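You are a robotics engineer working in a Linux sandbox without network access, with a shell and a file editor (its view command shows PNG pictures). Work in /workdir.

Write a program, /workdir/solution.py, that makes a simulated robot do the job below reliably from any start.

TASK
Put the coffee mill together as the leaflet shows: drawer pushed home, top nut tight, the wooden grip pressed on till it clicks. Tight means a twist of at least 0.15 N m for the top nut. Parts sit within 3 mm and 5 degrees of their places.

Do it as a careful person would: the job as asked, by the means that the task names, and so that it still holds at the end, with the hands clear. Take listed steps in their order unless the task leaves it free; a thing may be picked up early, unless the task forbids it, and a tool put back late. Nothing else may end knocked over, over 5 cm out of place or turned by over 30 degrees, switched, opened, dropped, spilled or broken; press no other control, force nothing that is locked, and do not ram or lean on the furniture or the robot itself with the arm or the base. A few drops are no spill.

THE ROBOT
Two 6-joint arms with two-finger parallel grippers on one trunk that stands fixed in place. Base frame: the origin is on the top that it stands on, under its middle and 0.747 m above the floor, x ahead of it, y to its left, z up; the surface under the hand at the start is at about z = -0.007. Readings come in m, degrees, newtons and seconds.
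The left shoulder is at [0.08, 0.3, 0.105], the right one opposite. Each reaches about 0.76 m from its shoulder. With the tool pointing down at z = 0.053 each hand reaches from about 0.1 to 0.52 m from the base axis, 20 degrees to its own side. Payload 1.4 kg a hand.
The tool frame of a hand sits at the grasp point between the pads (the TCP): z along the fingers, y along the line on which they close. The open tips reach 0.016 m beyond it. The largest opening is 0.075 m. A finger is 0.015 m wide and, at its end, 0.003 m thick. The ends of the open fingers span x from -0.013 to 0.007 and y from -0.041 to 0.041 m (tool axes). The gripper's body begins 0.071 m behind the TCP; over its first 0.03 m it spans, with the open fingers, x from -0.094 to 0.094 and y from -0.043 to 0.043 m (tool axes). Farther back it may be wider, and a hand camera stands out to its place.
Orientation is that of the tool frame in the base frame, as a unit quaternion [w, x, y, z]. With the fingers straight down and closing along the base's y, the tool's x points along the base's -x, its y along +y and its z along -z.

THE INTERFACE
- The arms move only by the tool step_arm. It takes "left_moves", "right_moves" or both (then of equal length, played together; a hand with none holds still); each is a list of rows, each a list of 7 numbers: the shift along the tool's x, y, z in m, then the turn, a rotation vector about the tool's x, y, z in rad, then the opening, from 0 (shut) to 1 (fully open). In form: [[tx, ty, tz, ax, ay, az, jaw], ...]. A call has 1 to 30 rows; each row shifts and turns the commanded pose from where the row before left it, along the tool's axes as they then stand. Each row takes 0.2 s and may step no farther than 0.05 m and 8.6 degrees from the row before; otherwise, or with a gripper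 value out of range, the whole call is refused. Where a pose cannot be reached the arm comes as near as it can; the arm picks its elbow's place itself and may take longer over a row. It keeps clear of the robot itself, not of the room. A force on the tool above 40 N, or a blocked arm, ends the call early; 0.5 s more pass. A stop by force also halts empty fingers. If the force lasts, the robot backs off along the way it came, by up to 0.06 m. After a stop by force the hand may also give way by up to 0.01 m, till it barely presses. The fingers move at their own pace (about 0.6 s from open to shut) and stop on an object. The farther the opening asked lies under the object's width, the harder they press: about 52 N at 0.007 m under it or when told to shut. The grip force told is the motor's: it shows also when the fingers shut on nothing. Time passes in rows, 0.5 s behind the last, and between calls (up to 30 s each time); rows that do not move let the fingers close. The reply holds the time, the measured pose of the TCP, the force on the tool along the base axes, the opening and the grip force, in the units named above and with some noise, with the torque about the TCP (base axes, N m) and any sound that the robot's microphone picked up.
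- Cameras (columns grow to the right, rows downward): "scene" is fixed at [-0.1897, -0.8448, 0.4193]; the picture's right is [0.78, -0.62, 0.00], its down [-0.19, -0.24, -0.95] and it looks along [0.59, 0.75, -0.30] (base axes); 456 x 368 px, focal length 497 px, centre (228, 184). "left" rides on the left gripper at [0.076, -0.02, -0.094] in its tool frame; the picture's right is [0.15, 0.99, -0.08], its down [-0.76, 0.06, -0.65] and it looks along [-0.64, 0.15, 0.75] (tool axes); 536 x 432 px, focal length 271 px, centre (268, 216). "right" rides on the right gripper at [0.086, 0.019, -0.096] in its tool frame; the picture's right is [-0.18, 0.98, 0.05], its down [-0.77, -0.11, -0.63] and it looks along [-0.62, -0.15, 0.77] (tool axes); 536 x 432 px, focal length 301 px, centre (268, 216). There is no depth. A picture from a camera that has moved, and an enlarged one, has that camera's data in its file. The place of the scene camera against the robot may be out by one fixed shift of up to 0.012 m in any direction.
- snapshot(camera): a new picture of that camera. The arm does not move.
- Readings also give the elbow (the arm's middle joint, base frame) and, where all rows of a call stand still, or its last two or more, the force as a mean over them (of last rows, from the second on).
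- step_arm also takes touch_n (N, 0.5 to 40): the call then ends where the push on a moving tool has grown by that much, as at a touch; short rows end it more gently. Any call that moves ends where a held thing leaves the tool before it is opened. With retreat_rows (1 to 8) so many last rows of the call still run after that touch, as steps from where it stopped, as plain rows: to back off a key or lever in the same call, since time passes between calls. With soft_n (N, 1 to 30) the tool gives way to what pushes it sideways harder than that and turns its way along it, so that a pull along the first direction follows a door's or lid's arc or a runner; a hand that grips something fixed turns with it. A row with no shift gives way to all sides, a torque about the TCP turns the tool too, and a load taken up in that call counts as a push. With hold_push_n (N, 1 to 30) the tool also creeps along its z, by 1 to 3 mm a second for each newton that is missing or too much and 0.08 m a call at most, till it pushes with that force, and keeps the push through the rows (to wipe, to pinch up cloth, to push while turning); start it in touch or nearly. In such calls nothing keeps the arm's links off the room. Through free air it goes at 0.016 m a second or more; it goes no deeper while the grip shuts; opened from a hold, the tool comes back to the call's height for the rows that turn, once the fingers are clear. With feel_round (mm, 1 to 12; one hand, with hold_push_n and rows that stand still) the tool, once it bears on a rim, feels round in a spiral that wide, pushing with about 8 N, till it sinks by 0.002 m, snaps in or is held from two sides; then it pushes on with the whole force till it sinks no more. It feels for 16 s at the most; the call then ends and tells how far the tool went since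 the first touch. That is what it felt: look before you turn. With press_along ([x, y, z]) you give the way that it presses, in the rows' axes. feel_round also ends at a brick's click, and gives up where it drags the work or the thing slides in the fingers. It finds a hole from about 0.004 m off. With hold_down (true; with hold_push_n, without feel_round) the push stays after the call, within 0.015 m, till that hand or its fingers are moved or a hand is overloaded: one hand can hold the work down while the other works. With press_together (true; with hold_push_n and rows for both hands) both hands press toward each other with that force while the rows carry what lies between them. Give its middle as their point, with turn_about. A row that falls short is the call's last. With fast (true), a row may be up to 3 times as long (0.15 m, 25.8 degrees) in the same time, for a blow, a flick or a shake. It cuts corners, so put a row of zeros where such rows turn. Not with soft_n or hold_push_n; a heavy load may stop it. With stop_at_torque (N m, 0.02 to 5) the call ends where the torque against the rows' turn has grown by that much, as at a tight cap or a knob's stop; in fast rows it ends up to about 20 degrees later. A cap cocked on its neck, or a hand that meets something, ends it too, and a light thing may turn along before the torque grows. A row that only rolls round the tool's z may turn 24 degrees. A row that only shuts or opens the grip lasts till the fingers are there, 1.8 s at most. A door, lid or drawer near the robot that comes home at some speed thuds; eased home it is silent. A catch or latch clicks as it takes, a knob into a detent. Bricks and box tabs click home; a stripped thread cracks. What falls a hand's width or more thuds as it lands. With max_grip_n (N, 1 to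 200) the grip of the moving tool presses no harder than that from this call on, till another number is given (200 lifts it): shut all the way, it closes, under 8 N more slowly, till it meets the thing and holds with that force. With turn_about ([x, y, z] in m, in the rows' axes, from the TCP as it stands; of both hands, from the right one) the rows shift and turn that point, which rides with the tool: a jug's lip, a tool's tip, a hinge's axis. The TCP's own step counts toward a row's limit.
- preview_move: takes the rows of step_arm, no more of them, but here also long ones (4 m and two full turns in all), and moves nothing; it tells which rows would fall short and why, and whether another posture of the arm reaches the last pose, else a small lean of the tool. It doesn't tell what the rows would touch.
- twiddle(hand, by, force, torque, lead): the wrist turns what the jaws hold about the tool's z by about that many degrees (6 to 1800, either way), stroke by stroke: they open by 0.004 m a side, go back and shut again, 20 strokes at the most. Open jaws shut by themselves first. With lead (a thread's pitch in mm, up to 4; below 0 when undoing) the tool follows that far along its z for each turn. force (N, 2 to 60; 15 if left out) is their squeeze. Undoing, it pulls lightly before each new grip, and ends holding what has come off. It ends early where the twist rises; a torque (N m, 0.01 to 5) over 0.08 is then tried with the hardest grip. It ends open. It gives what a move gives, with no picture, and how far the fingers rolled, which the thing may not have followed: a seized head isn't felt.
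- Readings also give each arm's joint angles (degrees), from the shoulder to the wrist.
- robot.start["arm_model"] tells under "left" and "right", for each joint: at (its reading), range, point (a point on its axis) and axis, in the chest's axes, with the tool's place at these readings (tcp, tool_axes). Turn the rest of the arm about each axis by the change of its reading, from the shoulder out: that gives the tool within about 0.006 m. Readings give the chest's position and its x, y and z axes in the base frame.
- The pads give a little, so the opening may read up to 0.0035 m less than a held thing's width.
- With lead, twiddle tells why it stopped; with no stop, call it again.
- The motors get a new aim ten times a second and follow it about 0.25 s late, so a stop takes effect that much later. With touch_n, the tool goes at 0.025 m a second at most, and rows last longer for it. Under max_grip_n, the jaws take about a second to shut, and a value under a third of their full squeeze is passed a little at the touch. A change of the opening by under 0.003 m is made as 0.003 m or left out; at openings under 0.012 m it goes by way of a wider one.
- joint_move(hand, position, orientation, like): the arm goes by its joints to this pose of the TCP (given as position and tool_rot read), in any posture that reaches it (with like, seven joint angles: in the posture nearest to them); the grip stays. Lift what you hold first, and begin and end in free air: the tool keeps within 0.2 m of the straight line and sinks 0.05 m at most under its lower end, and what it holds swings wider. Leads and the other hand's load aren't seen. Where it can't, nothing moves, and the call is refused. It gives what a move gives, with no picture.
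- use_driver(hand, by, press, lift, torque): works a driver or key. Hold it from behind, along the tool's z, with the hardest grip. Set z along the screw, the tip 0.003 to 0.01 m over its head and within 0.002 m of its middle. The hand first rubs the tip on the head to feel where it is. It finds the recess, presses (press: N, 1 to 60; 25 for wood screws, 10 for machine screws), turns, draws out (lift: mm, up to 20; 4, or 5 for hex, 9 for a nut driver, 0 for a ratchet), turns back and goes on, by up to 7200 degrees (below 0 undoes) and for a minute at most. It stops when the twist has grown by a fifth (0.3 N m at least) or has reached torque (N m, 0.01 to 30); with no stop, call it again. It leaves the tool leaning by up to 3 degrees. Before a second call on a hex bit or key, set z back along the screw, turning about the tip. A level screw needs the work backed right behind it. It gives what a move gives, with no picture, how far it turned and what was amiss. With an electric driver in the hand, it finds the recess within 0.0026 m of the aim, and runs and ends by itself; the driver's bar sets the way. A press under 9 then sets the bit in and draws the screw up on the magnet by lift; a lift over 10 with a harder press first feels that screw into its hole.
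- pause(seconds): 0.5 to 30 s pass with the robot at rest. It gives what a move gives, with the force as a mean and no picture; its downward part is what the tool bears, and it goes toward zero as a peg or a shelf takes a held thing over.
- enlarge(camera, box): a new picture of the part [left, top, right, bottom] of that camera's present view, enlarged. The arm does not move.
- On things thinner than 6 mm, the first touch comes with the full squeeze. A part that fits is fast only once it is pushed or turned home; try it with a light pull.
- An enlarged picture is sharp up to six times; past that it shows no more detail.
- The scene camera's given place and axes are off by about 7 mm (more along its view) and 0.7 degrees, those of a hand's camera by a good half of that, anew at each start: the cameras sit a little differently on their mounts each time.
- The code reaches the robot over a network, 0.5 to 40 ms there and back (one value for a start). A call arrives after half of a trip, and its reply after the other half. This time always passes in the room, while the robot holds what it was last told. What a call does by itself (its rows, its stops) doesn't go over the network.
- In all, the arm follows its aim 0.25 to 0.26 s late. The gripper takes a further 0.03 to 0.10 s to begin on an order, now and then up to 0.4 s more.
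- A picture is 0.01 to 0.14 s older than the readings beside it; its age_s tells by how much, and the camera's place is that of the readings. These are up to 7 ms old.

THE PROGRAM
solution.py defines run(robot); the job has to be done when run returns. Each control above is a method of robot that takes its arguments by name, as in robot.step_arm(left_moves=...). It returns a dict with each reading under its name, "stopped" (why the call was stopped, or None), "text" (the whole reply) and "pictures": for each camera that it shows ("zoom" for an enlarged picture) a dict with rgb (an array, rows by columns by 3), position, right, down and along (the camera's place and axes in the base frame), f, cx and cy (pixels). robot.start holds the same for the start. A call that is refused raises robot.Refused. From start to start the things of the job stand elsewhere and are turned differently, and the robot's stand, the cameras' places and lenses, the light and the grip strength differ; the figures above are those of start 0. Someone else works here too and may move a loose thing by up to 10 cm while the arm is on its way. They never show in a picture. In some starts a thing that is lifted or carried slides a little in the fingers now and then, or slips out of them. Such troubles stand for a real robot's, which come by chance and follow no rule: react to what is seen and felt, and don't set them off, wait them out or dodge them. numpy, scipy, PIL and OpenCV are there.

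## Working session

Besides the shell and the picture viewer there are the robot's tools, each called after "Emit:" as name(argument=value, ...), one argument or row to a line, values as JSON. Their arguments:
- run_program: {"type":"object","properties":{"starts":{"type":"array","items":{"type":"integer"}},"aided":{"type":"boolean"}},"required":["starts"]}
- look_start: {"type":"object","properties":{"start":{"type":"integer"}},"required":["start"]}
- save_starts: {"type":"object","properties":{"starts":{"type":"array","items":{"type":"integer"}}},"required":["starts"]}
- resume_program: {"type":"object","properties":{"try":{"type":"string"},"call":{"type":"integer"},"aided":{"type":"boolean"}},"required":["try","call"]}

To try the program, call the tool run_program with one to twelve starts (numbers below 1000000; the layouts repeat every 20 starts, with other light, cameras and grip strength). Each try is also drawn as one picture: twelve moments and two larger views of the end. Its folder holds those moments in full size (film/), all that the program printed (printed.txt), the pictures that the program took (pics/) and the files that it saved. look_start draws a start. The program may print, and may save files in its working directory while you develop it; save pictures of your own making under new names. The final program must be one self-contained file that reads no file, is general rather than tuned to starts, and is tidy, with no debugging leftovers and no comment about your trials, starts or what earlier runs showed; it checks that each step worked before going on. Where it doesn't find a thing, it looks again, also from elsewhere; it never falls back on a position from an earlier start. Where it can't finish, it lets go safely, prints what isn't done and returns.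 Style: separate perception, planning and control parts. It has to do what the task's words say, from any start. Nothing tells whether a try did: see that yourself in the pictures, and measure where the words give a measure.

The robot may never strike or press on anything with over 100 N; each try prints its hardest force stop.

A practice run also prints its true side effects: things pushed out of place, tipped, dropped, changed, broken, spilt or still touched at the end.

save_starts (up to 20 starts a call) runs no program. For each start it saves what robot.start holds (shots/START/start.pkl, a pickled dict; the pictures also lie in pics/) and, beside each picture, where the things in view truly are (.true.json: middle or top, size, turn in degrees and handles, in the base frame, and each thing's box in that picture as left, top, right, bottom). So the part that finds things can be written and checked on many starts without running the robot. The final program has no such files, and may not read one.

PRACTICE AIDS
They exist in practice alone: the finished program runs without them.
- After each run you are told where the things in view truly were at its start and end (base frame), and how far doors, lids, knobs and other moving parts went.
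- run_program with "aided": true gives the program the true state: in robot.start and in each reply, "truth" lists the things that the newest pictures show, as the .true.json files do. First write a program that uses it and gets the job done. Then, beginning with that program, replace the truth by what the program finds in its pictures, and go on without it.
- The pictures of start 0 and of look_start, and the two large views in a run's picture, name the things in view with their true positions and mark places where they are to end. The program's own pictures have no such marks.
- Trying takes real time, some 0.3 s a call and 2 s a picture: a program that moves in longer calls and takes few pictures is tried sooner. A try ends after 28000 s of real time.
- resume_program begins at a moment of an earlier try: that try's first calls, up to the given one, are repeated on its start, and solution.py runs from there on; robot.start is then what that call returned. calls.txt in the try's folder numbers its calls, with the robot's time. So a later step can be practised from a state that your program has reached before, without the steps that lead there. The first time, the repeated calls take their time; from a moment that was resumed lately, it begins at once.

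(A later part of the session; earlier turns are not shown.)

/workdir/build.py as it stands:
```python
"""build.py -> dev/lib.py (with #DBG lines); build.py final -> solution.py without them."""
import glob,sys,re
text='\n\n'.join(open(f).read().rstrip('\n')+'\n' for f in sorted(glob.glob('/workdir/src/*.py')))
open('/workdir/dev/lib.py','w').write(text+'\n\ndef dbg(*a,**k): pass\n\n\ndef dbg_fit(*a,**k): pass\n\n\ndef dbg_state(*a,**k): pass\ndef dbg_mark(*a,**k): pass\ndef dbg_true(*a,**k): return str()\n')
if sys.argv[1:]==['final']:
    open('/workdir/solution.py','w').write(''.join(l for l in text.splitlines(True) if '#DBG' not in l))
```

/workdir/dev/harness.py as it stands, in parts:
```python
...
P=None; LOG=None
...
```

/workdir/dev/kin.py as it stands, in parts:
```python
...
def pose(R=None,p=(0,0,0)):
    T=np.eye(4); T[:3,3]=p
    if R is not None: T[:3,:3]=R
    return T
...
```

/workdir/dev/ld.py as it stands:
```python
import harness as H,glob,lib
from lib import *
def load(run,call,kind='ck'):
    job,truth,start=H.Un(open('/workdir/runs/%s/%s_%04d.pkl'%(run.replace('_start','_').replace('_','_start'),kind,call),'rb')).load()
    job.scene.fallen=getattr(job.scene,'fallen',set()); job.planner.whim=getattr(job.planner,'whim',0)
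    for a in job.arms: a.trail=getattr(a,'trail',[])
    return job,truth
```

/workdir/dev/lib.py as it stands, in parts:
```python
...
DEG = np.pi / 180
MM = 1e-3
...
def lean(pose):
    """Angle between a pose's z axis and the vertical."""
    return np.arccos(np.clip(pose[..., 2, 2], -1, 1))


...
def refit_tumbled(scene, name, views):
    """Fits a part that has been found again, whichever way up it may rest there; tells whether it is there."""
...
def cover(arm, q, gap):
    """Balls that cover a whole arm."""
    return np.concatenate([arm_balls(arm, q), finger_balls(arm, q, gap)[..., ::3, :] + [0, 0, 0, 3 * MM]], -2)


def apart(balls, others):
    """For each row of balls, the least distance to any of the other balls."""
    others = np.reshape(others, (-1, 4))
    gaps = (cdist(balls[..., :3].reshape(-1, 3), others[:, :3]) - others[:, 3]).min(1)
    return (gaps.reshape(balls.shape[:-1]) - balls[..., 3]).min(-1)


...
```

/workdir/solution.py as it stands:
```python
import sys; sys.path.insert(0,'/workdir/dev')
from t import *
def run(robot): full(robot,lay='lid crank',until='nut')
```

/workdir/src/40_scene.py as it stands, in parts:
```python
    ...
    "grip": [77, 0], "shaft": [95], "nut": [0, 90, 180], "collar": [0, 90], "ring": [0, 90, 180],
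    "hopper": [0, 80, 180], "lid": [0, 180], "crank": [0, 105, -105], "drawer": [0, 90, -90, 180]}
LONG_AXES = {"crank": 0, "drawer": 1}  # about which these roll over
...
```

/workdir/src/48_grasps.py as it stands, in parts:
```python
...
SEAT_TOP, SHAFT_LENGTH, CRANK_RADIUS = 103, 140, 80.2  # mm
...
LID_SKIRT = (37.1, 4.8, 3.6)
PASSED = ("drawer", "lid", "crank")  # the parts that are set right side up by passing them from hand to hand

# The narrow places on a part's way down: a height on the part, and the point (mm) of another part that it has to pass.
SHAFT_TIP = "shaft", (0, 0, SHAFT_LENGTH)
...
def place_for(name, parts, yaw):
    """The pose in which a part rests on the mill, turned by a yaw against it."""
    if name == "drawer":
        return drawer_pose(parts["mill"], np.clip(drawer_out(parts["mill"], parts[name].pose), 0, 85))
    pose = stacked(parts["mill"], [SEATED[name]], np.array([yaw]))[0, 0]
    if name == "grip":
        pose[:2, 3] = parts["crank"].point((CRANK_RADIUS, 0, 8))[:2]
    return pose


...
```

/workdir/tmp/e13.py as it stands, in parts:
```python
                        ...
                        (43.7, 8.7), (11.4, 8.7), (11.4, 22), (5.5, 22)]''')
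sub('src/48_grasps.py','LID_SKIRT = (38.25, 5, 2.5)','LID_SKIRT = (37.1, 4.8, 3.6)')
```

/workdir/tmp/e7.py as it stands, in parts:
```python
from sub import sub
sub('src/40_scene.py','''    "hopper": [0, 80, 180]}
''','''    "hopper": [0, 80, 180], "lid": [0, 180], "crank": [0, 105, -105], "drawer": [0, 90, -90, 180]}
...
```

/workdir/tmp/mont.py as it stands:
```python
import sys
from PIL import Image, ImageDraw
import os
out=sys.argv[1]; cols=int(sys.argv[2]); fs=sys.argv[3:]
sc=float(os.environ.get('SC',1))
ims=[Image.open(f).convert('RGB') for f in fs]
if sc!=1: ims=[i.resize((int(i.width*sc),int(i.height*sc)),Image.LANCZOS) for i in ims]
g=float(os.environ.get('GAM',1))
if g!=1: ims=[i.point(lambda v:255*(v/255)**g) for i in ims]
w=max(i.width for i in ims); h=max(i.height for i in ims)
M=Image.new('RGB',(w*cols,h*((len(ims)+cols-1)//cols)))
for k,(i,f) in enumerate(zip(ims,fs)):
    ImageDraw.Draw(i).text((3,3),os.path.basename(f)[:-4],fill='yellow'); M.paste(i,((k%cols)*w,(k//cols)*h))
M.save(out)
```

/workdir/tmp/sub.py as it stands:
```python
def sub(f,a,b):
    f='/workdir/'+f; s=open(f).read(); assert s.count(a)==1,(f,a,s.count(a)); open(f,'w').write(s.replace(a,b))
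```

```bash
cd /workdir && grep -h -E "seat shaft|gate.*TRUE shaft" runs/081*/log.txt | cut -c1-110; cat > tmp/h6.py <<'EOF'
from ld import *
import re
lib.dbg_fit=lambda *a,**k:None
S=[]
lib.dbg=lambda *a,level=1,**k:S.append('%.0f:%s'%(a[2],a[3] and round(a[3],2))) if a[0]=='tumbled' else None
for r in sorted(glob.glob('runs/0[678]*/log.txt')):
    if '081' in r: continue
    for c,n in sorted({(int(m[1]),m[2]) for l in open(r) if (m:=re.match(r'(\d+) \S+ tumbled (lid|crank|drawer)',l))}):
        try: job,_=load(r.split('/')[1],c,'vol')
        except Exception as e: print(r,c,type(e)); continue
        S.clear(); ok=refit_tumbled(job.scene,n,job.volume); print(r[5:17],c,n,ok,'%.0f'%(lean(job.parts[n].pose)/DEG),*[s for s in S if 'None' not in s],flush=True)
EOF
./py tmp/h6.py; ./st "lay='lid crank',until='nut',attempts=4"
```

```text
231 266s gate [-0.4 -0.2 -6.7] TRUE shaft c=[ -0.4   2.3 139.5] yaw -115 tilt 2 z [ 69. 210.]
235 269s seat shaft [0.3 0.5 0.3] TRUE shaft c=[ -0.5   0.1 129.5] yaw -116 tilt 0 z [ 59. 199.]
281 347s gate [ 0.2 -0.4 -6.3] TRUE shaft c=[ -1.7  -0.1 139. ] yaw -160 tilt 2 z [ 69. 209.]
285 350s seat shaft [0.7 0.3 0.6] TRUE shaft c=[  0.5   0.1 129. ] yaw -161 tilt 0 z [ 59. 198.]
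300 389s gate [-0.   0.1 -6. ] TRUE shaft c=[ -2.7  -1.4 141. ] yaw -40 tilt 2 z [ 71. 214.]
304 392s seat shaft [0.6 0.5 0.6] TRUE shaft c=[ -0.3  -0.  130. ] yaw -40 tilt 0 z [ 60. 202.]
277 349s gate [ 0.3  0.6 -6. ] TRUE shaft c=[ -1.9   0.4 142. ] yaw 95 tilt 2 z [ 71. 214.]
281 352s seat shaft [0.8 0.8 0.4] TRUE shaft c=[ -0.4  -1.2 131. ] yaw 94 tilt 1 z [ 60. 202.]
061_start146 154 drawer True 0 0:0.84 0:0.84 178:0.59 179:0.64
061_start146 226 drawer True 0 0:0.83 1:0.57 0:0.83 178:0.68
061_start147 381 lid True 0 0:0.84 0:0.83
062_start153 200 drawer True 0 0:0.83 0:0.83 177:0.55 177:0.72
062_start155 376 lid True 0 0:0.81 0:0.82
068_start161 131 drawer True 0 0:0.82 0:0.82 178:0.65 178:0.64
069_start165 386 lid True 0 0:0.9 0:0.91
069_start165 516 crank True 0 0:0.83 0:0.83
069_start166 169 drawer True 0 0:0.89 0:0.89 178:0.6 179:0.73
069_start166 212 drawer True 0 0:0.88 0:0.88 179:0.59 178:0.69
069_start166 493 lid True 0 0:0.85 0:0.84
069_start166 639 crank True 0 0:0.81 0:0.8
069_start168 112 lid True 0 0:0.89 0:0.88
069_start168 571 crank True 1 1:0.85 1:0.84
072_start169 115 crank True 1 1:0.81 1:0.81
072_start171 614 lid True 0 0:0.84 0:0.84
072_start172 114 lid True 0 0:0.86 0:0.86
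072_start172 203 crank True 1 1:0.85 1:0.86
075_start181 270 drawer True 18 18:0.87 18:0.86 161:0.74
080_start190 293 drawer True 179 179:0.85 0:0.56 179:0.86
080_start191 307 drawer True 90 90:0.84 89:0.56 90:0.84
080_start192 387 drawer True 0 0:0.83 0:0.84 178:0.61 178:0.61
080_start192 633 drawer True 0 0:0.87 0:0.87 178:0.76
080_start192 1151 crank True 1 1:0.8 1:0.81
080_start192 1199 crank True 2 2:0.78 2:0.78
```

Emit:
run_program(
  starts=[193,194,195,196],
  aided=true,
)

```text
start 193: the program ran to its end; ended at 1024 s after 764 calls; force stops 0; side effects: none; picture: runs/082_start193/film.png
truly, at the start (base frame, m): mill body middle [0.425, -0.062, 0.042], turned 22.0 degrees; mill drawer middle [0.187, 0.066, 0.008], turned -143.0 degrees; burr shaft middle [0.396, -0.202, 0.066], turned 97.0 degrees; ring burr middle [0.26, -0.251, 0.001], turned 138.0 degrees; copper hopper middle [0.386, 0.25, 0.021], turned -112.0 degrees; hopper lid middle [0.423, 0.128, 0.002], turned -89.0 degrees; thrust collar middle [0.468, -0.23, -0.004], turned -72.0 degrees; crank middle [0.509, -0.321, 0.005], turned -75.0 degrees; top nut middle [0.331, -0.14, 0.0], turned 98.0 degrees; crank grip middle [0.373, -0.287, 0.003], turned -26.0 degrees; tube cap middle [0.431, 0.322, -0.001], turned -46.0 degrees; tube cap middle [0.368, 0.334, -0.001], turned -55.0 degrees; burr holder middle [0.396, -0.202, 0.003], turned -93.0 degrees; tube cap middle [0.501, 0.369, -0.001], turned -82.0 degrees; tube cap middle [0.267, 0.305, -0.001], turned -135.0 degrees; tube cap middle [0.443, 0.438, -0.001], turned -81.0 degrees
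truly, at the end (base frame, m): mill body middle [0.305, -0.002, 0.042], turned -60.0 degrees; mill drawer middle [0.294, -0.009, 0.02], turned -60.0 degrees; burr shaft middle [0.304, -0.003, 0.12], turned -170.0 degrees; copper hopper middle [0.305, -0.003, 0.111], turned -128.0 degrees; hopper lid middle [0.305, -0.003, 0.146], turned 81.0 degrees; thrust collar middle [0.305, -0.003, 0.162], turned -119.0 degrees; crank middle [0.318, 0.035, 0.179], turned 70.0 degrees; top nut middle [0.331, -0.14, 0.0], turned 98.0 degrees; crank grip middle [0.37, -0.293, 0.003], turned -90.0 degrees; burr holder middle [0.398, -0.203, 0.003], turned -93.0 degrees; leaflet middle [0.653, -0.026, 0.12], turned -86.0 degrees; tube cap middle [0.267, 0.305, -0.001], turned -135.0 degrees; tube cap middle [0.368, 0.334, -0.001], turned -55.0 degrees; tube cap middle [0.431, 0.322, -0.001], turned -46.0 degrees; tube cap middle [0.226, 0.403, -0.001], turned -53.0 degrees
To put the lid on: the lid isn't where it was.
To put the crank on: the crank isn't where it was.
To put the crank on: the crank isn't where it was.
764 calls 1272s

start 194: the program ran to its end; ended at 1049 s after 800 calls; force stops 0; side effects: none; picture: runs/082_start194/film.png
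truly, at the start (base frame, m): mill body middle [0.363, 0.01, 0.047], turned 169.0 degrees; mill drawer middle [0.484, 0.148, 0.014], turned -36.0 degrees; burr shaft middle [0.44, -0.214, 0.072], turned -36.0 degrees; ring burr middle [0.364, -0.12, 0.007], turned 111.0 degrees; copper hopper middle [0.643, 0.245, 0.027], turned 121.0 degrees; hopper lid middle [0.3, 0.183, 0.007], turned -39.0 degrees; thrust collar middle [0.436, -0.13, 0.002], turned -178.0 degrees; crank middle [0.251, -0.182, 0.01], turned 93.0 degrees; top nut middle [0.258, 0.003, 0.005], turned 70.0 degrees; crank grip middle [0.339, -0.304, 0.008], turned -110.0 degrees; tube cap middle [0.425, 0.349, 0.005], turned -112.0 degrees; burr holder middle [0.44, -0.214, 0.009], turned -85.0 degrees; tube cap middle [0.495, 0.331, 0.005], turned -55.0 degrees; tube cap middle [0.299, 0.393, 0.005], turned -121.0 degrees; tube cap middle [0.411, 0.453, 0.005], turned -97.0 degrees; tube cap middle [0.569, 0.352, 0.005], turned -64.0 degrees
truly, at the end (base frame, m): mill body middle [0.294, 0.018, 0.047], turned -120.0 degrees; mill drawer middle [0.282, 0.025, 0.025], turned -120.0 degrees; burr shaft middle [0.293, 0.02, 0.125], turned 105.0 degrees; copper hopper middle [0.293, 0.019, 0.116], turned 34.0 degrees; hopper lid middle [0.293, 0.019, 0.151], turned 63.0 degrees; thrust collar middle [0.292, 0.02, 0.167], turned -112.0 degrees; crank middle [0.282, 0.06, 0.183], turned 105.0 degrees; top nut middle [0.13, -0.017, 0.005], turned -20.0 degrees; crank grip middle [0.339, -0.304, 0.008], turned -110.0 degrees; tube cap middle [0.425, 0.349, 0.005], turned -112.0 degrees; tube cap middle [0.495, 0.331, 0.005], turned -55.0 degrees; leaflet middle [0.636, -0.043, 0.122], turned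 -97.0 degrees; burr holder middle [0.444, -0.213, 0.009], turned -86.0 degrees; tube cap middle [0.569, 0.352, 0.005], turned -64.0 degrees; tube cap middle [0.299, 0.393, 0.005], turned -121.0 degrees; tube cap middle [0.411, 0.453, 0.005], turned -97.0 degrees
To put the lid on: the lid isn't where it was.
To put the lid on: an arm was stopped in row 7 (left hand): the held thing left the tool; the commanded pose is now the measured one.
To put the crank on: the crank isn't where it was.
800 calls 1275s

start 195: the program ran to its end; ended at 1016 s after 763 calls; force stops 0; side effects: none; picture: runs/082_start195/film.png
truly, at the start (base frame, m): mill body middle [0.333, -0.074, 0.046], turned -100.0 degrees; mill drawer middle [0.116, -0.084, 0.011], turned -57.0 degrees; burr shaft middle [0.284, -0.215, 0.07], turned 90.0 degrees; ring burr middle [0.417, -0.314, 0.004], turned 89.0 degrees; copper hopper middle [0.406, 0.192, 0.024], turned 138.0 degrees; hopper lid middle [0.319, 0.104, 0.005], turned -96.0 degrees; thrust collar middle [0.197, 0.001, -0.001], turned -55.0 degrees; crank middle [0.173, -0.273, 0.007], turned 21.0 degrees; top nut middle [0.375, -0.177, 0.003], turned -96.0 degrees; crank grip middle [0.256, -0.315, 0.006], turned 19.0 degrees; tube cap middle [0.342, 0.332, 0.002], turned -74.0 degrees; tube cap middle [0.382, 0.385, 0.002], turned -84.0 degrees; tube cap middle [0.482, 0.34, 0.002], turned -68.0 degrees; burr holder middle [0.284, -0.215, 0.006], turned -109.0 degrees; tube cap middle [0.436, 0.44, 0.002], turned -112.0 degrees; tube cap middle [0.339, 0.437, 0.002], turned -109.0 degrees
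truly, at the end (base frame, m): mill body middle [0.329, 0.003, 0.046], turned -165.0 degrees; mill drawer middle [0.326, 0.016, 0.023], turned -165.0 degrees; burr shaft middle [0.329, 0.005, 0.124], turned 157.0 degrees; copper hopper middle [0.329, 0.005, 0.115], turned 139.0 degrees; hopper lid middle [0.329, 0.005, 0.155], turned 44.0 degrees; thrust collar middle [0.197, 0.001, -0.001], turned -55.0 degrees; crank middle [0.173, -0.273, 0.007], turned 21.0 degrees; top nut middle [0.375, -0.177, 0.003], turned -96.0 degrees; crank grip middle [0.254, -0.308, 0.006], turned 83.0 degrees; leaflet middle [0.574, -0.073, 0.131], turned -96.0 degrees; burr holder middle [0.285, -0.215, 0.006], turned -108.0 degrees; tube cap middle [0.223, 0.325, 0.002], turned -132.0 degrees; tube cap middle [0.342, 0.332, 0.002], turned -74.0 degrees; tube cap middle [0.382, 0.385, 0.002], turned -84.0 degrees; tube cap middle [0.482, 0.34, 0.002], turned -68.0 degrees; tube cap middle [0.339, 0.437, 0.002], turned -109.0 degrees
To put the lid on: the lid isn't where it was.
To put the lid on: the lid doesn't sit right.
To put the lid on: the lid doesn't sit right.
To put the lid on: the lid doesn't sit right.
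GAVE UP put the lid on it didn't work in 4 attempts
763 calls 1397s

start 196: the program ran to its end; ended at 800 s after 630 calls; force stops 0; side effects: none; picture: runs/082_start196/film.png
truly, at the start (base frame, m): mill body middle [0.365, 0.199, 0.047], turned 83.0 degrees; mill drawer middle [0.188, 0.179, 0.013], turned 0.0 degrees; burr shaft middle [0.406, 0.034, 0.072], turned -75.0 degrees; ring burr middle [0.328, 0.019, 0.006], turned -151.0 degrees; copper hopper middle [0.211, 0.361, 0.026], turned -69.0 degrees; hopper lid middle [0.369, 0.324, 0.007], turned -161.0 degrees; thrust collar middle [0.382, -0.123, 0.001], turned -64.0 degrees; crank middle [0.351, -0.225, 0.009], turned 172.0 degrees; top nut middle [0.204, 0.082, 0.005], turned -16.0 degrees; scrap tray middle [0.451, -0.458, 0.014], turned -125.0 degrees; tube cap middle [0.389, 0.495, 0.004], turned -80.0 degrees; tube cap middle [0.308, 0.493, 0.004], turned -102.0 degrees; burr holder middle [0.406, 0.034, 0.008], turned -80.0 degrees; leaflet middle [0.575, 0.068, 0.119], turned -86.0 degrees; tube cap middle [0.208, 0.493, 0.004], turned -96.0 degrees; tube cap middle [0.414, 0.605, 0.004], turned -134.0 degrees
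truly, at the end (base frame, m): mill body middle [0.252, -0.046, 0.047], turned 165.0 degrees; mill drawer middle [0.255, -0.033, 0.025], turned 165.0 degrees; burr shaft middle [0.253, -0.045, 0.126], turned -97.0 degrees; copper hopper middle [0.253, -0.045, 0.117], turned 113.0 degrees; hopper lid middle [0.253, -0.045, 0.153], turned -147.0 degrees; thrust collar middle [0.253, -0.045, 0.17], turned -64.0 degrees; crank middle [0.292, -0.028, 0.186], turned 23.0 degrees; top nut middle [0.204, 0.082, 0.005], turned -16.0 degrees; crank grip middle [0.24, -0.181, 0.008], turned 37.0 degrees; burr holder middle [0.407, 0.035, 0.008], turned -80.0 degrees; leaflet middle [0.575, 0.068, 0.119], turned -86.0 degrees
To put the lid on: an arm was stopped short.
To put the crank on: the crank isn't where it was.
630 calls 1023s
```

```bash
cd /workdir; for s in 193 194 195 196; do echo == $s; sed -n '/MARK put the lid/,$p' runs/082_start$s/log.txt | grep -E "TROUBLE|TEXT|search|MOVED|placed (lid|crank)" | cut -c1-170 | head -24; done;  sed -n '/TEXT laid/,$p' runs/082_start195/log.txt | grep -E "gate|down|seat|placed|take|jiggle|TROUBLE" | cut -c1-150 | head -60
```

```text
== 193
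326 371s TEXT laying lid True
326 371s TEXT handover left 0 [350.9  26.8 310.7]
380 447s TEXT laid TRUE lid c=[ 170.5 -203.7   11.5] yaw -94 tilt 180 z [ 0. 22.]
380 447s TROUBLE the lid isn't where it was
399 494s search lid [  64.2  205.7 -252.7   10.6  179.8]
403 508s TEXT handover right 1.54 [303.5 -33.1 321.8]
501 628s placed lid [ 1.  -0.1  0.1] TRUE lid c=[  0.9   0.5 155.5] yaw 141 tilt 0 z [144. 166.]
555 696s TEXT laying crank True
555 696s TEXT handover right 0 [247.1 -56.8 219.9]
605 776s TEXT laid TRUE crank c=[-59.6 171.6  10.5] yaw -155 tilt 90 z [-2. 22.]
605 776s TROUBLE the crank isn't where it was
622 821s search crank [ 70.4 415.9 134.4  10.2  90.4]
630 835s TEXT handover left 0.61 [280.6  53.2 244.8]
687 908s MOVED crank [0.247, 0.159, 0.005] [0.307, 0.163, 0.005] 44.00 40.00
690 909s TROUBLE the crank isn't where it was
708 955s search crank [ 73.2 299.9 162.   14.4   2.6]
764 1024s placed crank [0.6 0.8 5.4] TRUE crank c=[-25.5  30.7 188.5] yaw 130 tilt 6 z [169. 207.]
== 194
375 427s TEXT laying lid True
375 427s TEXT handover left 0 [305.3  68.5 399.6]
425 497s TEXT laid TRUE lid c=[344.6 112.1  11. ] yaw -80 tilt 180 z [ 0. 22.]
425 497s TROUBLE the lid isn't where it was
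444 546s search lid [  66.5  205.9 -336.6   11.   179.5]
449 562s TEXT handover right 1.55 [294.8 -15.1 390.3]
515 657s TEXT heard: thud | stopped in row 7 (left hand): the held thing left the tool; the commanded pose is now the measured one
515 657s TROUBLE an arm was stopped in row 7 (left hand): the held thing left the tool; the commanded pose is now the measured one
534 704s search lid [ 79.4 352.5 163.3  11.3   0.4]
580 753s TEXT jiggle
589 763s placed lid [ 1.8 -0.2  0.2] TRUE lid c=[ -0.9   0.4 155. ] yaw -177 tilt 0 z [144. 166.]
643 822s TEXT laying crank True
643 822s TEXT handover right 0 [238.2  -9.7 281.5]
689 881s TEXT laid TRUE crank c=[-184.6 -147.2   10. ] yaw -43 tilt 90 z [-2. 22.]
689 881s TROUBLE the crank isn't where it was
706 926s search crank [ 57.9 248.6 250.6   9.7  93.9]
714 954s TEXT handover left 0.62 [371.5 -49.1 269.1]
800 1049s placed crank [1.6 1.5 7.5] TRUE crank c=[-30.4 -30.5 187. ] yaw -135 tilt 8 z [166. 207.]
== 195
354 422s TEXT laying lid True
354 422s TEXT handover left 0 [226.9 -43.3 392.8]
402 496s TEXT laid TRUE lid c=[  82.7 -142.3   11. ] yaw -47 tilt 180 z [ 0. 23.]
402 496s TROUBLE the lid isn't where it was
421 551s search lid [ 58.7 213.5 116.7  11.6 179.8]
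425 565s TEXT handover left 1.50 [300.4  55.7 361.1]
502 674s TEXT jiggle
510 686s TEXT jiggle
520 700s TEXT jiggle
529 710s placed lid [1.5 3.5 4.7] TRUE lid c=[ -1.5  -0.7 161. ] yaw 154 tilt 5 z [146. 178.]
529 710s TROUBLE the lid doesn't sit right
567 747s TEXT jiggle
576 760s TEXT jiggle
593 781s TEXT jiggle
602 792s placed lid [1.2 3.5 4.6] TRUE lid c=[ -0.5  -1.  161. ] yaw 177 tilt 4 z [146. 178.]
602 792s TROUBLE the lid doesn't sit right
736 980s TEXT jiggle
745 993s TEXT jiggle
754 1006s TEXT jiggle
763 1016s placed lid [1.2 3.4 4.3] TRUE lid c=[ -0.5  -1.  161. ] yaw -151 tilt 4 z [147. 176.]
763 1016s TROUBLE the lid doesn't sit right
== 196
397 489s TEXT laying lid True
397 489s TEXT handover left 0 [282.3  69.  376.4]
399 497s TEXT left hand out of reach, approached as far as the arm can: row 6 (row 6: the arm would meet the other arm; short by 0.009 m and 0.0 degrees)
399 497s TROUBLE an arm was stopped short
447 548s placed lid [ 1.3 -0.1  0.2] TRUE lid c=[ -1.7  -0.5 158. ] yaw 48 tilt 0 z [147. 169.]
501 611s TEXT laying crank True
501 611s TEXT handover right 0 [274.1  29.6 222. ]
547 674s TEXT laid TRUE crank c=[  68.3 -254.    10. ] yaw 159 tilt 90 z [-2. 22.]
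547 674s TROUBLE the crank isn't where it was
564 715s search crank [ 63.8 252.3 219.8   9.9  91.4]
572 731s TEXT handover left 0.33 [283.8  22.7 279. ]
630 800s placed crank [1.5 1.2 7.1] TRUE crank c=[-34.  -26.8 191. ] yaw -142 tilt 7 z [171. 210.]
402 496s TROUBLE the lid isn't where it was
426 574s take lid left 0.83 [-56.5 -10.4 136.   50.6  10.1  63.  -12.1 -40.3 128.7   1.   69.5  23.8 -23.8 -36.1 127.3  -1.5  57.8  24. ]
473 639s take lid right 0.33 [ 67.6  -7.2 135.9  50.9  28.7  87.7  47.3  17.1  63.1  71.1   0.4   2.5  47.5  12.5  84.3  54.5   0.4   2.7]
498 668s gate [ 1.2  1.3 -7.2] TRUE lid c=[ -1.5  -0.7 203. ] yaw 153 tilt 3 z [190. 217.]
499 669s down [ 1.1 -0.  26.7]
500 671s down [0.6 0.2 8. ]
501 673s down [1.1 1.9 5.5]
502 674s TEXT jiggle
504 681s down [2.2 1.4 5. ]
507 682s seat lid [1.6 5.  2. ] TRUE lid c=[ -1.7  -1.7 162. ] yaw 153 tilt 2 z [151. 176.]
509 685s down [0.3 0.6 5.6]
510 686s TEXT jiggle
512 693s down [1.9 0.  4. ]
515 694s seat lid [2.  5.4 2.4] TRUE lid c=[ -2.4  -0.5 162. ] yaw 154 tilt 2 z [150. 177.]
519 699s down [0.3 0.6 5.8]
520 700s TEXT jiggle
522 707s down [1.1 0.5 5.5]
525 708s seat lid [1.4 5.  1.8] TRUE lid c=[ -1.7  -1.7 163. ] yaw 154 tilt 1 z [151. 176.]
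529 710s placed lid [1.5 3.5 4.7] TRUE lid c=[ -1.5  -0.7 161. ] yaw 154 tilt 5 z [146. 178.]
529 710s TROUBLE the lid doesn't sit right
534 716s take lid right 0.33 [51.1 11.5 85.4 54.7 16.2 32.7 47.2 17.5 62.5 71.3  0.2  2.2 47.4 12.8 83.8 54.6  0.2  2.3]
563 741s gate [ 0.7  0.7 -5.7] TRUE lid c=[ -2.7  -1.4 204. ] yaw -176 tilt 2 z [191. 218.]
564 743s down [-0.8 -0.3 28.6]
565 745s down [ 1.3 -0.2 10.9]
566 746s down [0.1 1.3 6.1]
567 747s TEXT jiggle
569 755s down [1.7 0.6 5.3]
572 756s seat lid [2.  4.9 3.1] TRUE lid c=[ -1.7  -1.7 162. ] yaw -179 tilt 3 z [149. 177.]
575 760s down [-0.   0.7  5.5]
576 760s TEXT jiggle
578 768s down [0.3 1.4 4.7]
581 769s seat lid [1.7 4.8 2.3] TRUE lid c=[ -1.7  -1.7 162. ] yaw 177 tilt 2 z [150. 177.]
592 780s down [ 0.5 -0.2  5.8]
593 781s TEXT jiggle
595 788s down [ 1.7 -0.5  4.4]
598 790s seat lid [1.4 5.1 2.4] TRUE lid c=[ -1.7  -1.7 162. ] yaw 177 tilt 3 z [149. 177.]
602 792s placed lid [1.2 3.5 4.6] TRUE lid c=[ -0.5  -1.  161. ] yaw 177 tilt 4 z [146. 178.]
602 792s TROUBLE the lid doesn't sit right
695 941s take lid right 0.42 [51.1 11.5 85.3 54.8 16.4 32.6 47.3 17.6 62.3 71.3  0.3  2.4 47.4 12.9 83.7 54.6  0.3  2.5]
732 974s gate [ 0.5  1.4 -5.6] TRUE lid c=[ -2.   -2.6 203. ] yaw -151 tilt 3 z [191. 218.]
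733 976s down [ 0.1 -0.5 27.1]
734 977s down [1.  0.4 7.5]
735 979s down [1.2 0.4 5.8]
736 980s TEXT jiggle
738 987s down [1.6 1.  5.2]
741 988s seat lid [1.9 5.9 1.7] TRUE lid c=[ -1.7  -1.7 163. ] yaw -152 tilt 1 z [152. 176.]
744 992s down [ 0.  -0.1  5.7]
745 993s TEXT jiggle
747 1000s down [1.  0.  5.4]
750 1001s seat lid [1.2 5.7 1.7] TRUE lid c=[ -1.   -2.9 163. ] yaw -152 tilt 1 z [151. 176.]
753 1005s down [ 0.4 -0.1  6. ]
754 1006s TEXT jiggle
756 1013s down [0.6 1.  5.1]
759 1014s seat lid [1.8 4.9 1.7] TRUE lid c=[ -1.7  -1.7 163. ] yaw -152 tilt 2 z [151. 176.]
763 1016s placed lid [1.2 3.4 4.3] TRUE lid c=[ -0.5  -1.  161. ] yaw -151 tilt 4 z [147. 176.]
763 1016s TROUBLE the lid doesn't sit right
```

```bash
cd /workdir && grep -E "placed (hopper|ring|shaft)" runs/082_start195/log.txt | cut -c1-150; awk '$1>=498 && $1<=529' runs/082_start195/log.txt | grep -E " at |fit" | cut -c1-200; SC=0.75 python3 tmp/mont.py tmp/m.png 1 runs/082_start195/f0506*.jpg runs/082_start195/f0529*.jpg; grep -h "seat lid" runs/0[5-8]*/log.txt | sed 's/.*seat lid \[ *//; s/\].*//' | awk '{printf "%d\n",$2+0.5}' | sort -n | uniq -c; grep -c "seat lid" runs/0[5-8]*/log.txt | grep -v ":[01]$"
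```

```text
261 311s placed shaft [0.5 0.5 0.3] TRUE shaft c=[  0.7  -0.3 130. ] yaw -40 tilt 0 z [ 60. 203.]
310 379s placed ring [ 0.7 -0.1  0.6] TRUE ring c=[ -0.3  -0.  101. ] yaw -180 tilt 0 z [ 91. 113.]
354 422s placed hopper [1.  0.3 0.3] TRUE hopper c=[  0.   1. 121.] yaw -59 tilt 0 z [ 91. 153.]
498 668s    r at [328.   -1.1 222.8] miss [-0.1  0.4 -1.1] dq [ 0.1  0.2 -0.   0.   0.   0. ] 0+0000 F [-2.2 -1.5 -1.8] gap 22.1
499 669s    r at [327.3  -2.1 204.2] miss [ 1.4  0.2 -2.4] dq [-0.2  0.8 -0.7  0.5 -0.1  0.1] +-+-00 F [6.3 4.9 3.8] gap 22.1
500 671s    r at [326.8  -1.8 185.4] miss [ 0.8  0.4 -2.7] dq [-0.   0.7 -0.4  0.4  0.   0.1] +-+-00 F [4.8 4.7 2.6] gap 22.1
501 673s    r at [326.8  -0.9 182.8] miss [ 0.8  1.3 10.4] dq [-0.1 -0.4 -1.5  0.8 -0.3  0.1] 0-+-00 F [3.5 3.4 6.5] gap 22.1
502 674s    r at [326.9  -0.7 182.8] miss [0.1 0.3 0. ] dq [ 0.  -0.   0.  -0.1 -0.1 -0. ] 000000 F [-2.  -3.  -1.8] gap 22.1
503 679s    r at [327.6  -0.8 182.7] miss [1.6 1.5 3.9] dq [-0.1 -0.1 -0.6 -0.1 -0.3 -0.2] 0+-000 F [-3.7 -5.6 -3.2] gap 22.1
504 681s    r at [327.6  -1.5 182.2] miss [1.7 0.8 9.8] dq [-0.2 -0.7 -0.9  0.1 -0.1  0.1] +0+-++ F [4.5 1.4 6.3] gap 22.1
506 681s fit f0506_82_lid_mill lid 0.85 mill 0.42 drawer 0.37 shaft 0.51 ring 0.00 hopper 0.85 | [-0.  -0.   0.   0.2 -0.3  0. ] [0.9 0.9 0.1 0.  0.  0.2] [ 0.   0.  -0.1 -0.1  0.   1.4] [ 0.2  0.6  0
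507 682s    r at [327.7  -1.5 182.3] miss [0.1 0.  0.1] dq [ 0.  -0.1  0.1 -0.1 -0.  -0. ] 000000 F [-0.6 -1.2 -1.6] gap 22.1
508 683s    r at [327.   -1.8 184.8] miss [ 0.1 -0.4 -0.7] dq [-0.   0.   0.1  0.  -0.1 -0.4] 0+-+-- F [-5.1 -5.7 -5.6] gap 22.1
509 685s    r at [327.   -1.3 183. ] miss [-0.   0.  10.5] dq [-0.1 -0.8 -1.   0.6 -0.1  0.4] 0-+-0+ F [3.1 3.  6.7] gap 22.1
510 686s    r at [326.9  -1.1 183.1] miss [-0.1  0.2  0.1] dq [ 0.   0.  -0.1  0.  -0.1 -0. ] 000000 F [ 0.  -0.2 -0.3] gap 22.1
511 692s    r at [327.5  -0.7 183.1] miss [0.6 0.7 3.8] dq [-0.1 -0.4 -0.2 -0.2 -0.2 -0.2] 0+-000 F [-5.6 -5.8 -4.9] gap 22.1
512 693s    r at [328.4  -1.6 181.4] miss [ 1.5 -0.2  8.9] dq [-0.  -0.5 -1.2  0.6  0.3 -0.1] 00+-++ F [ 0.6 -0.3  8. ] gap 22.1
514 693s fit f0514_83_lid_mill lid 0.86 mill 0.37 drawer 0.47 shaft 0.47 ring 0.00 hopper 0.86 | [-0.1 -0.1  0.1  0.6 -1.1  0. ] [ 0.2  0.3 -0.5  0.   0.   0.4] [ 0.1 -0.  -0.1  0.1  0.1  1.1] [-0.   
515 694s    r at [328.3  -1.4 182.2] miss [-0.1  0.1  0.8] dq [ 0.  -0.1 -0.1  0.  -0.1 -0. ] 000000 F [-0.8 -1.   1.1] gap 22.1
516 695s    r at [328.5  -0.8 184.9] miss [ 1.1  0.2 -0.5] dq [-0.1  0.2 -0.2  0.  -0.1 -0.2] -+-+-- F [-4.8 -6.  -5.6] gap 22.1
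519 699s    r at [327.5  -0.8 182.8] miss [ 0.   0.2 10.7] dq [-0.1 -0.5 -1.5  1.1 -0.3 -0. ] +-+-+- F [3.7 3.  6. ] gap 22.1
520 700s    r at [327.5  -0.7 182.9] miss [0.  0.1 0.1] dq [ 0. -0. -0. -0. -0.  0.] 000000 F [-1.2 -0.7  0.5] gap 22.1
521 705s    r at [328.   -0.3 183. ] miss [0.6 0.7 4.1] dq [-0.1 -0.1 -0.6  0.2 -0.3 -0.2] 0+-000 F [-5.2 -5.4 -4.1] gap 22.1
522 707s    r at [328.   -0.9 182.4] miss [ 0.6  0.  10.4] dq [-0.1 -0.8 -1.1  0.6 -0.1  0. ] 00+-++ F [3.4 2.6 7.5] gap 22.1
524 707s fit f0524_84_lid_mill lid 0.85 mill 0.34 drawer 0.47 shaft 0.53 ring 0.00 hopper 0.85 | [-0.   0.  -0.   0.3 -0.3  0. ] [-0.2  0.1  0.5  0.   0.   0. ] [ 0.   0.1  0.  -0.2  0.1  1. ] [-0.1  
525 708s    r at [328.   -0.9 182.5] miss [-0.   0.   0.1] dq [ 0. -0.  0. -0. -0.  0.] 000000 F [-0.9 -2.1 -0.3] gap 22.1
526 709s    r at [328.6  -1.1 182.4] miss [ 0.5 -0.2 -0.1] dq [-0.1  0.  -0.  -0.   0.  -0. ] 000000 F [-1.  -1.6  0.1] gap 22.1
527 710s    r at [328.5  -1.1 182.4] miss [-0.1  0.  -0.1] dq [ 0.  0. -0.  0. -0.  0.] 000000 F [-3.1 -3.3 -3.6] gap 36.2
529 710s fit f0529_85_lid_mill lid 0.84 mill 0.48 drawer 0.65 shaft 0.50 ring 0.00 hopper 0.80 | [-0.5  0.4 -1.4  2.3 -1.8  0. ] [ 0.2 -0.4 -0.3  0.   0.   0.2] [ 0.   0.1 -0.  -0.1  0.1  0.9] [ 0.1  
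     19 0
      6 1
      1 4
     12 5
      4 6
runs/054_start132/log.txt:6
runs/060_start142/log.txt:2
runs/062_start150/log.txt:2
runs/082_start195/log.txt:9
```

View /workdir/tmp/m.png

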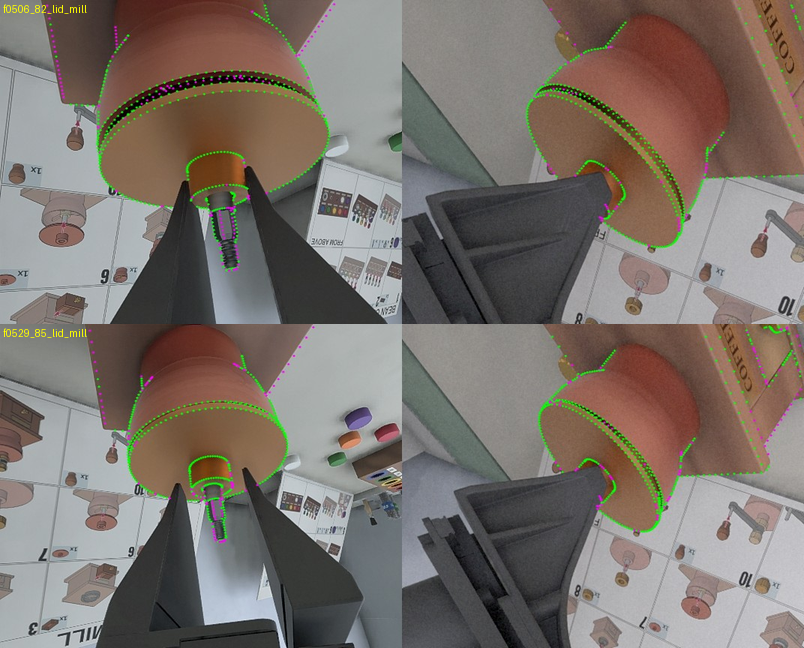

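```bash
cd /workdir && cat > tmp/e14.py <<'EOF'
from sub import sub
sub('src/48_grasps.py','''    if name == "grip":
        pose[:2, 3] = parts["crank"].point((CRANK_RADIUS, 0, 8))[:2]
''','''    if name in CENTRED_ON:
        under, point = CENTRED_ON[name]
        pose[:2, 3] = parts[under].point(point)[:2]
''')
sub('src/48_grasps.py','''# The narrow places on''','''CENTRED_ON = {"lid": ("hopper", (0, 0, 61)), "grip": ("crank", (CRANK_RADIUS, 0, 8))}  # the others, on the mill

# The narrow places on''')
sub('src/48_grasps.py','''from hand to hand

CENTRED_ON''','''from hand to hand
CENTRED_ON''')
sub('src/40_scene.py','[0, 105, -105]','[0, 95, -95]')
EOF
./py tmp/e14.py; python3 build.py; ./st "resume=('082_start195',529),until='collar',attempts=2"
cat > tmp/h7.py <<'EOF'
from ld import *
lib.dbg=lambda *a,**k:None
for c in (529,602):
    job,T=load('082_195',c); P=job.parts
    print([(n,((P[n].point(p)-P['mill'].point((0,0,150)))/MM)[:2]) for n,p in [('hopper',(0,0,61)),('lid',(0,0,0)),('shaft',(0,0,90))]], [T[n]['centre'] for n in ('mill body','copper hopper','hopper lid','burr shaft')])
job,_=load('082_196',399); l,r=job.arms
print((l.q/DEG).round(),(r.q/DEG).round(),apart(cover(l,l.q,l.gap),cover(r,r.q,r.gap))/MM)
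A,B=cover(l,l.q,l.gap),cover(r,r.q,r.gap); D=cdist(A[:,:3],B[:,:3])-A[:,3:]-B[:,3]; print(np.unravel_index(D.argmin(),D.shape),len(A))
EOF
./py tmp/h7.py; grep -l "would meet" runs/0[5-8]*/log.txt; grep -c "stopped short" runs/0{64,73,79}*/printed.txt | grep -v ":0"
```

```text
[('hopper', array([ 0.4, -1.2])), ('lid', array([1.3, 0.7])), ('shaft', array([ 0.6, -0.1]))] [[0.329, 0.003, 0.046], [0.329, 0.004, 0.115], [0.33, 0.005, 0.155], [0.329, 0.004, 0.124]]
[('hopper', array([ 0.4, -1.2])), ('lid', array([ 1.2, -0.2])), ('shaft', array([ 0.8, -0.4]))] [[0.329, 0.003, 0.046], [0.329, 0.005, 0.115], [0.329, 0.005, 0.155], [0.329, 0.004, 0.124]]
[-59.  -0.  96.  49.  21.  24.] [ 32.  53.  48.  80. -55.  64.] 34.50984618063224
(np.int64(14), np.int64(4)) 66
runs/080_start190/log.txt
runs/082_start196/log.txt
```

Emit:
resume_program(
  try="082_start195",
  call=529,
  aided=true,
)

```text
start 195: the program ran to its end; ended at 767 s after 52 calls; force stops 0; side effects: none; picture: runs/083_start195/film.png
truly, at the start (base frame, m): mill body middle [0.333, -0.074, 0.046], turned -100.0 degrees; mill drawer middle [0.116, -0.084, 0.011], turned -57.0 degrees; burr shaft middle [0.284, -0.215, 0.07], turned 90.0 degrees; ring burr middle [0.417, -0.314, 0.004], turned 89.0 degrees; copper hopper middle [0.406, 0.192, 0.024], turned 138.0 degrees; hopper lid middle [0.319, 0.104, 0.005], turned -96.0 degrees; thrust collar middle [0.197, 0.001, -0.001], turned -55.0 degrees; crank middle [0.173, -0.273, 0.007], turned 21.0 degrees; top nut middle [0.375, -0.177, 0.003], turned -96.0 degrees; crank grip middle [0.256, -0.315, 0.006], turned 19.0 degrees; tube cap middle [0.342, 0.332, 0.002], turned -74.0 degrees; tube cap middle [0.382, 0.385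, 0.002], turned -84.0 degrees; tube cap middle [0.482, 0.34, 0.002], turned -68.0 degrees; burr holder middle [0.284, -0.215, 0.006], turned -109.0 degrees; tube cap middle [0.436, 0.44, 0.002], turned -112.0 degrees; tube cap middle [0.339, 0.437, 0.002], turned -109.0 degrees
truly, at the end (base frame, m): mill body middle [0.329, 0.003, 0.046], turned -165.0 degrees; burr shaft middle [0.329, 0.004, 0.124], turned 156.0 degrees; copper hopper middle [0.329, 0.004, 0.115], turned 139.0 degrees; hopper lid middle [0.33, 0.004, 0.151], turned -10.0 degrees; thrust collar middle [0.197, 0.001, -0.001], turned -55.0 degrees; crank middle [0.173, -0.273, 0.007], turned 21.0 degrees; top nut middle [0.375, -0.177, 0.003], turned -96.0 degrees; crank grip middle [0.254, -0.308, 0.006], turned 83.0 degrees; leaflet middle [0.574, -0.073, 0.131], turned -96.0 degrees; burr holder middle [0.285, -0.215, 0.006], turned -108.0 degrees; tube cap middle [0.342, 0.332, 0.002], turned -74.0 degrees; tube cap middle [0.223, 0.325, 0.002], turned -132.0 degrees; tube cap middle [0.482, 0.34, 0.002], turned -68.0 degrees; tube cap middle [0.382, 0.385, 0.002], turned -84.0 degrees
581 calls 97s
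```

```bash
cd /workdir && python3 build.py final && wc solution.py && awk 'length>120' solution.py | head && grep -n -i "dbg\|start [0-9]\|trial\|run [0-9]" solution.py | head; python3 -c "import ast;ast.parse(open('solution.py').read())"; cp solution.py tmp/solution_084.py; rm -rf tmp/src_084; cp -r src tmp/src_084; ls runs | tail -5
```

```text
  3328  20227 168860 solution.py
082_start193
082_start194
082_start195
082_start196
083_start195
```

Emit:
run_program(
  starts=[197,198,199,200,201,202],
)

```text
start 197: the simulator could not run this start; take another

start 198: the simulator could not run this start; take another

start 199: the simulator could not run this start; take another

start 200: the simulator could not run this start; take another

start 201: the simulator could not run this start; take another

start 202: the simulator could not run this start; take another
```

```bash
cd /workdir; df -h . /tmp; free -m; ps aux --sort=-%mem | head -8; ls runs | tail -8; du -sh runs
```

```text
Filesystem      Size  Used Avail Use% Mounted on
/dev/vda        252G   63G   19G  78% /
/dev/vda        252G   63G   19G  78% /
               total        used        free      shared  buff/cache   available
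Mem:            3984         494        2690          13        1080        3490
Swap:              0           0           0
USER       PID %CPU %MEM    VSZ   RSS TTY      STAT START   TIME COMMAND
root         1  0.4  0.3  66808 14532 ?        S<Ll Jan04   5:50 /process_api --firecracker-init --addr 0.0.0.0:2024 --max-ws-buffer-size 32768 --block-local-connections --log-vsock-port 5002 --control-vsock-port 5001 --listen-vsock-port 2024 --tcp-readiness-only --auth-required
agent     3620  0.0  0.1   5944  4916 ?        Ss   Jan04   0:00 bash /dev/fd/3
agent    14163  0.0  0.1   7112  4224 ?        R    17:36   0:00 ps aux --sort=-%mem
agent    14164  0.0  0.0   7696  3232 ?        S    17:36   0:00 head -8
agent    14157  0.0  0.0   5944  3160 ?        S    17:36   0:00 bash /dev/fd/3
agent    14158  0.0  0.0   5684  2672 ?        S    17:36   0:00 bash /dev/fd/3
082_start196
083_start195
084_start197
084_start198
084_start199
084_start200
084_start201
084_start202
61G	runs
```

```bash
cd /workdir && for d in runs/084_*; do echo $d; ls -la $d | head; ls $d/pics 2>/dev/null | wc -l; tail -3 $d/printed.txt 2>/dev/null; done; du -sh runs/08*
```

```text
runs/084_start197
total 236
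drwxr-xr-x   4 agent agent   4096 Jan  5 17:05 .
drwxr-xr-x 192 agent agent   4096 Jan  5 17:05 ..
drwxr-xr-x   2 agent agent  36864 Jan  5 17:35 .link
drwxr-xr-x   2 agent agent  20480 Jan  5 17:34 pics
-rw-r--r--   1 agent agent      0 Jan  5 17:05 printed.txt
-rw-r--r--   1 agent agent 168860 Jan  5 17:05 solution.py
506
runs/084_start198
total 240
drwxr-xr-x   4 agent agent   4096 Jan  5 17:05 .
drwxr-xr-x 192 agent agent   4096 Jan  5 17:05 ..
drwxr-xr-x   2 agent agent  36864 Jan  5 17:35 .link
drwxr-xr-x   2 agent agent  20480 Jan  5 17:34 pics
-rw-r--r--   1 agent agent      0 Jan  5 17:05 printed.txt
-rw-r--r--   1 agent agent 168860 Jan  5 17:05 solution.py
490
runs/084_start199
total 236
drwxr-xr-x   4 agent agent   4096 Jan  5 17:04 .
drwxr-xr-x 192 agent agent   4096 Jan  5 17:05 ..
drwxr-xr-x   2 agent agent  36864 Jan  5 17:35 .link
drwxr-xr-x   2 agent agent  20480 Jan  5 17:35 pics
-rw-r--r--   1 agent agent      0 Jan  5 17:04 printed.txt
-rw-r--r--   1 agent agent 168860 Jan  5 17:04 solution.py
552
runs/084_start200
total 240
drwxr-xr-x   4 agent agent   4096 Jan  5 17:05 .
drwxr-xr-x 192 agent agent   4096 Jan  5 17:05 ..
drwxr-xr-x   2 agent agent  36864 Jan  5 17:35 .link
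drwxr-xr-x   2 agent agent  20480 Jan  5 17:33 pics
-rw-r--r--   1 agent agent     51 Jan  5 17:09 printed.txt
-rw-r--r--   1 agent agent 168860 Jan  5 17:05 solution.py
566
To put the drawer in: the mill isn't where it was.
runs/084_start201
total 244
drwxr-xr-x   4 agent agent   4096 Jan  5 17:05 .
drwxr-xr-x 192 agent agent   4096 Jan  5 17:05 ..
drwxr-xr-x   2 agent agent  36864 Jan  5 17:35 .link
drwxr-xr-x   2 agent agent  20480 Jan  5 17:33 pics
-rw-r--r--   1 agent agent    188 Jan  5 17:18 printed.txt
-rw-r--r--   1 agent agent 168860 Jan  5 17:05 solution.py
604
To put the drawer in: the mill isn't where it was.
To put the crank on: an arm was stopped in row 8 (right hand): the held thing left the tool; the commanded pose is now the measured one.
runs/084_start202
total 236
drwxr-xr-x   4 agent agent   4096 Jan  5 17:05 .
drwxr-xr-x 192 agent agent   4096 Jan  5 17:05 ..
drwxr-xr-x   2 agent agent  36864 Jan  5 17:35 .link
drwxr-xr-x   2 agent agent  20480 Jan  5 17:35 pics
-rw-r--r--   1 agent agent      0 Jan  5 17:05 printed.txt
-rw-r--r--   1 agent agent 168860 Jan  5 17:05 solution.py
460
796M	runs/080_start190
844M	runs/080_start191
1.4G	runs/080_start192
1.6G	runs/081_start193
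2.1G	runs/081_start194
2.1G	runs/081_start195
2.0G	runs/081_start196
705M	runs/082_start193
719M	runs/082_start194
539M	runs/082_start195
540M	runs/082_start196
77M	runs/083_start195
82M	runs/084_start197
74M	runs/084_start198
74M	runs/084_start199
93M	runs/084_start200
87M	runs/084_start201
74M	runs/084_start202
```

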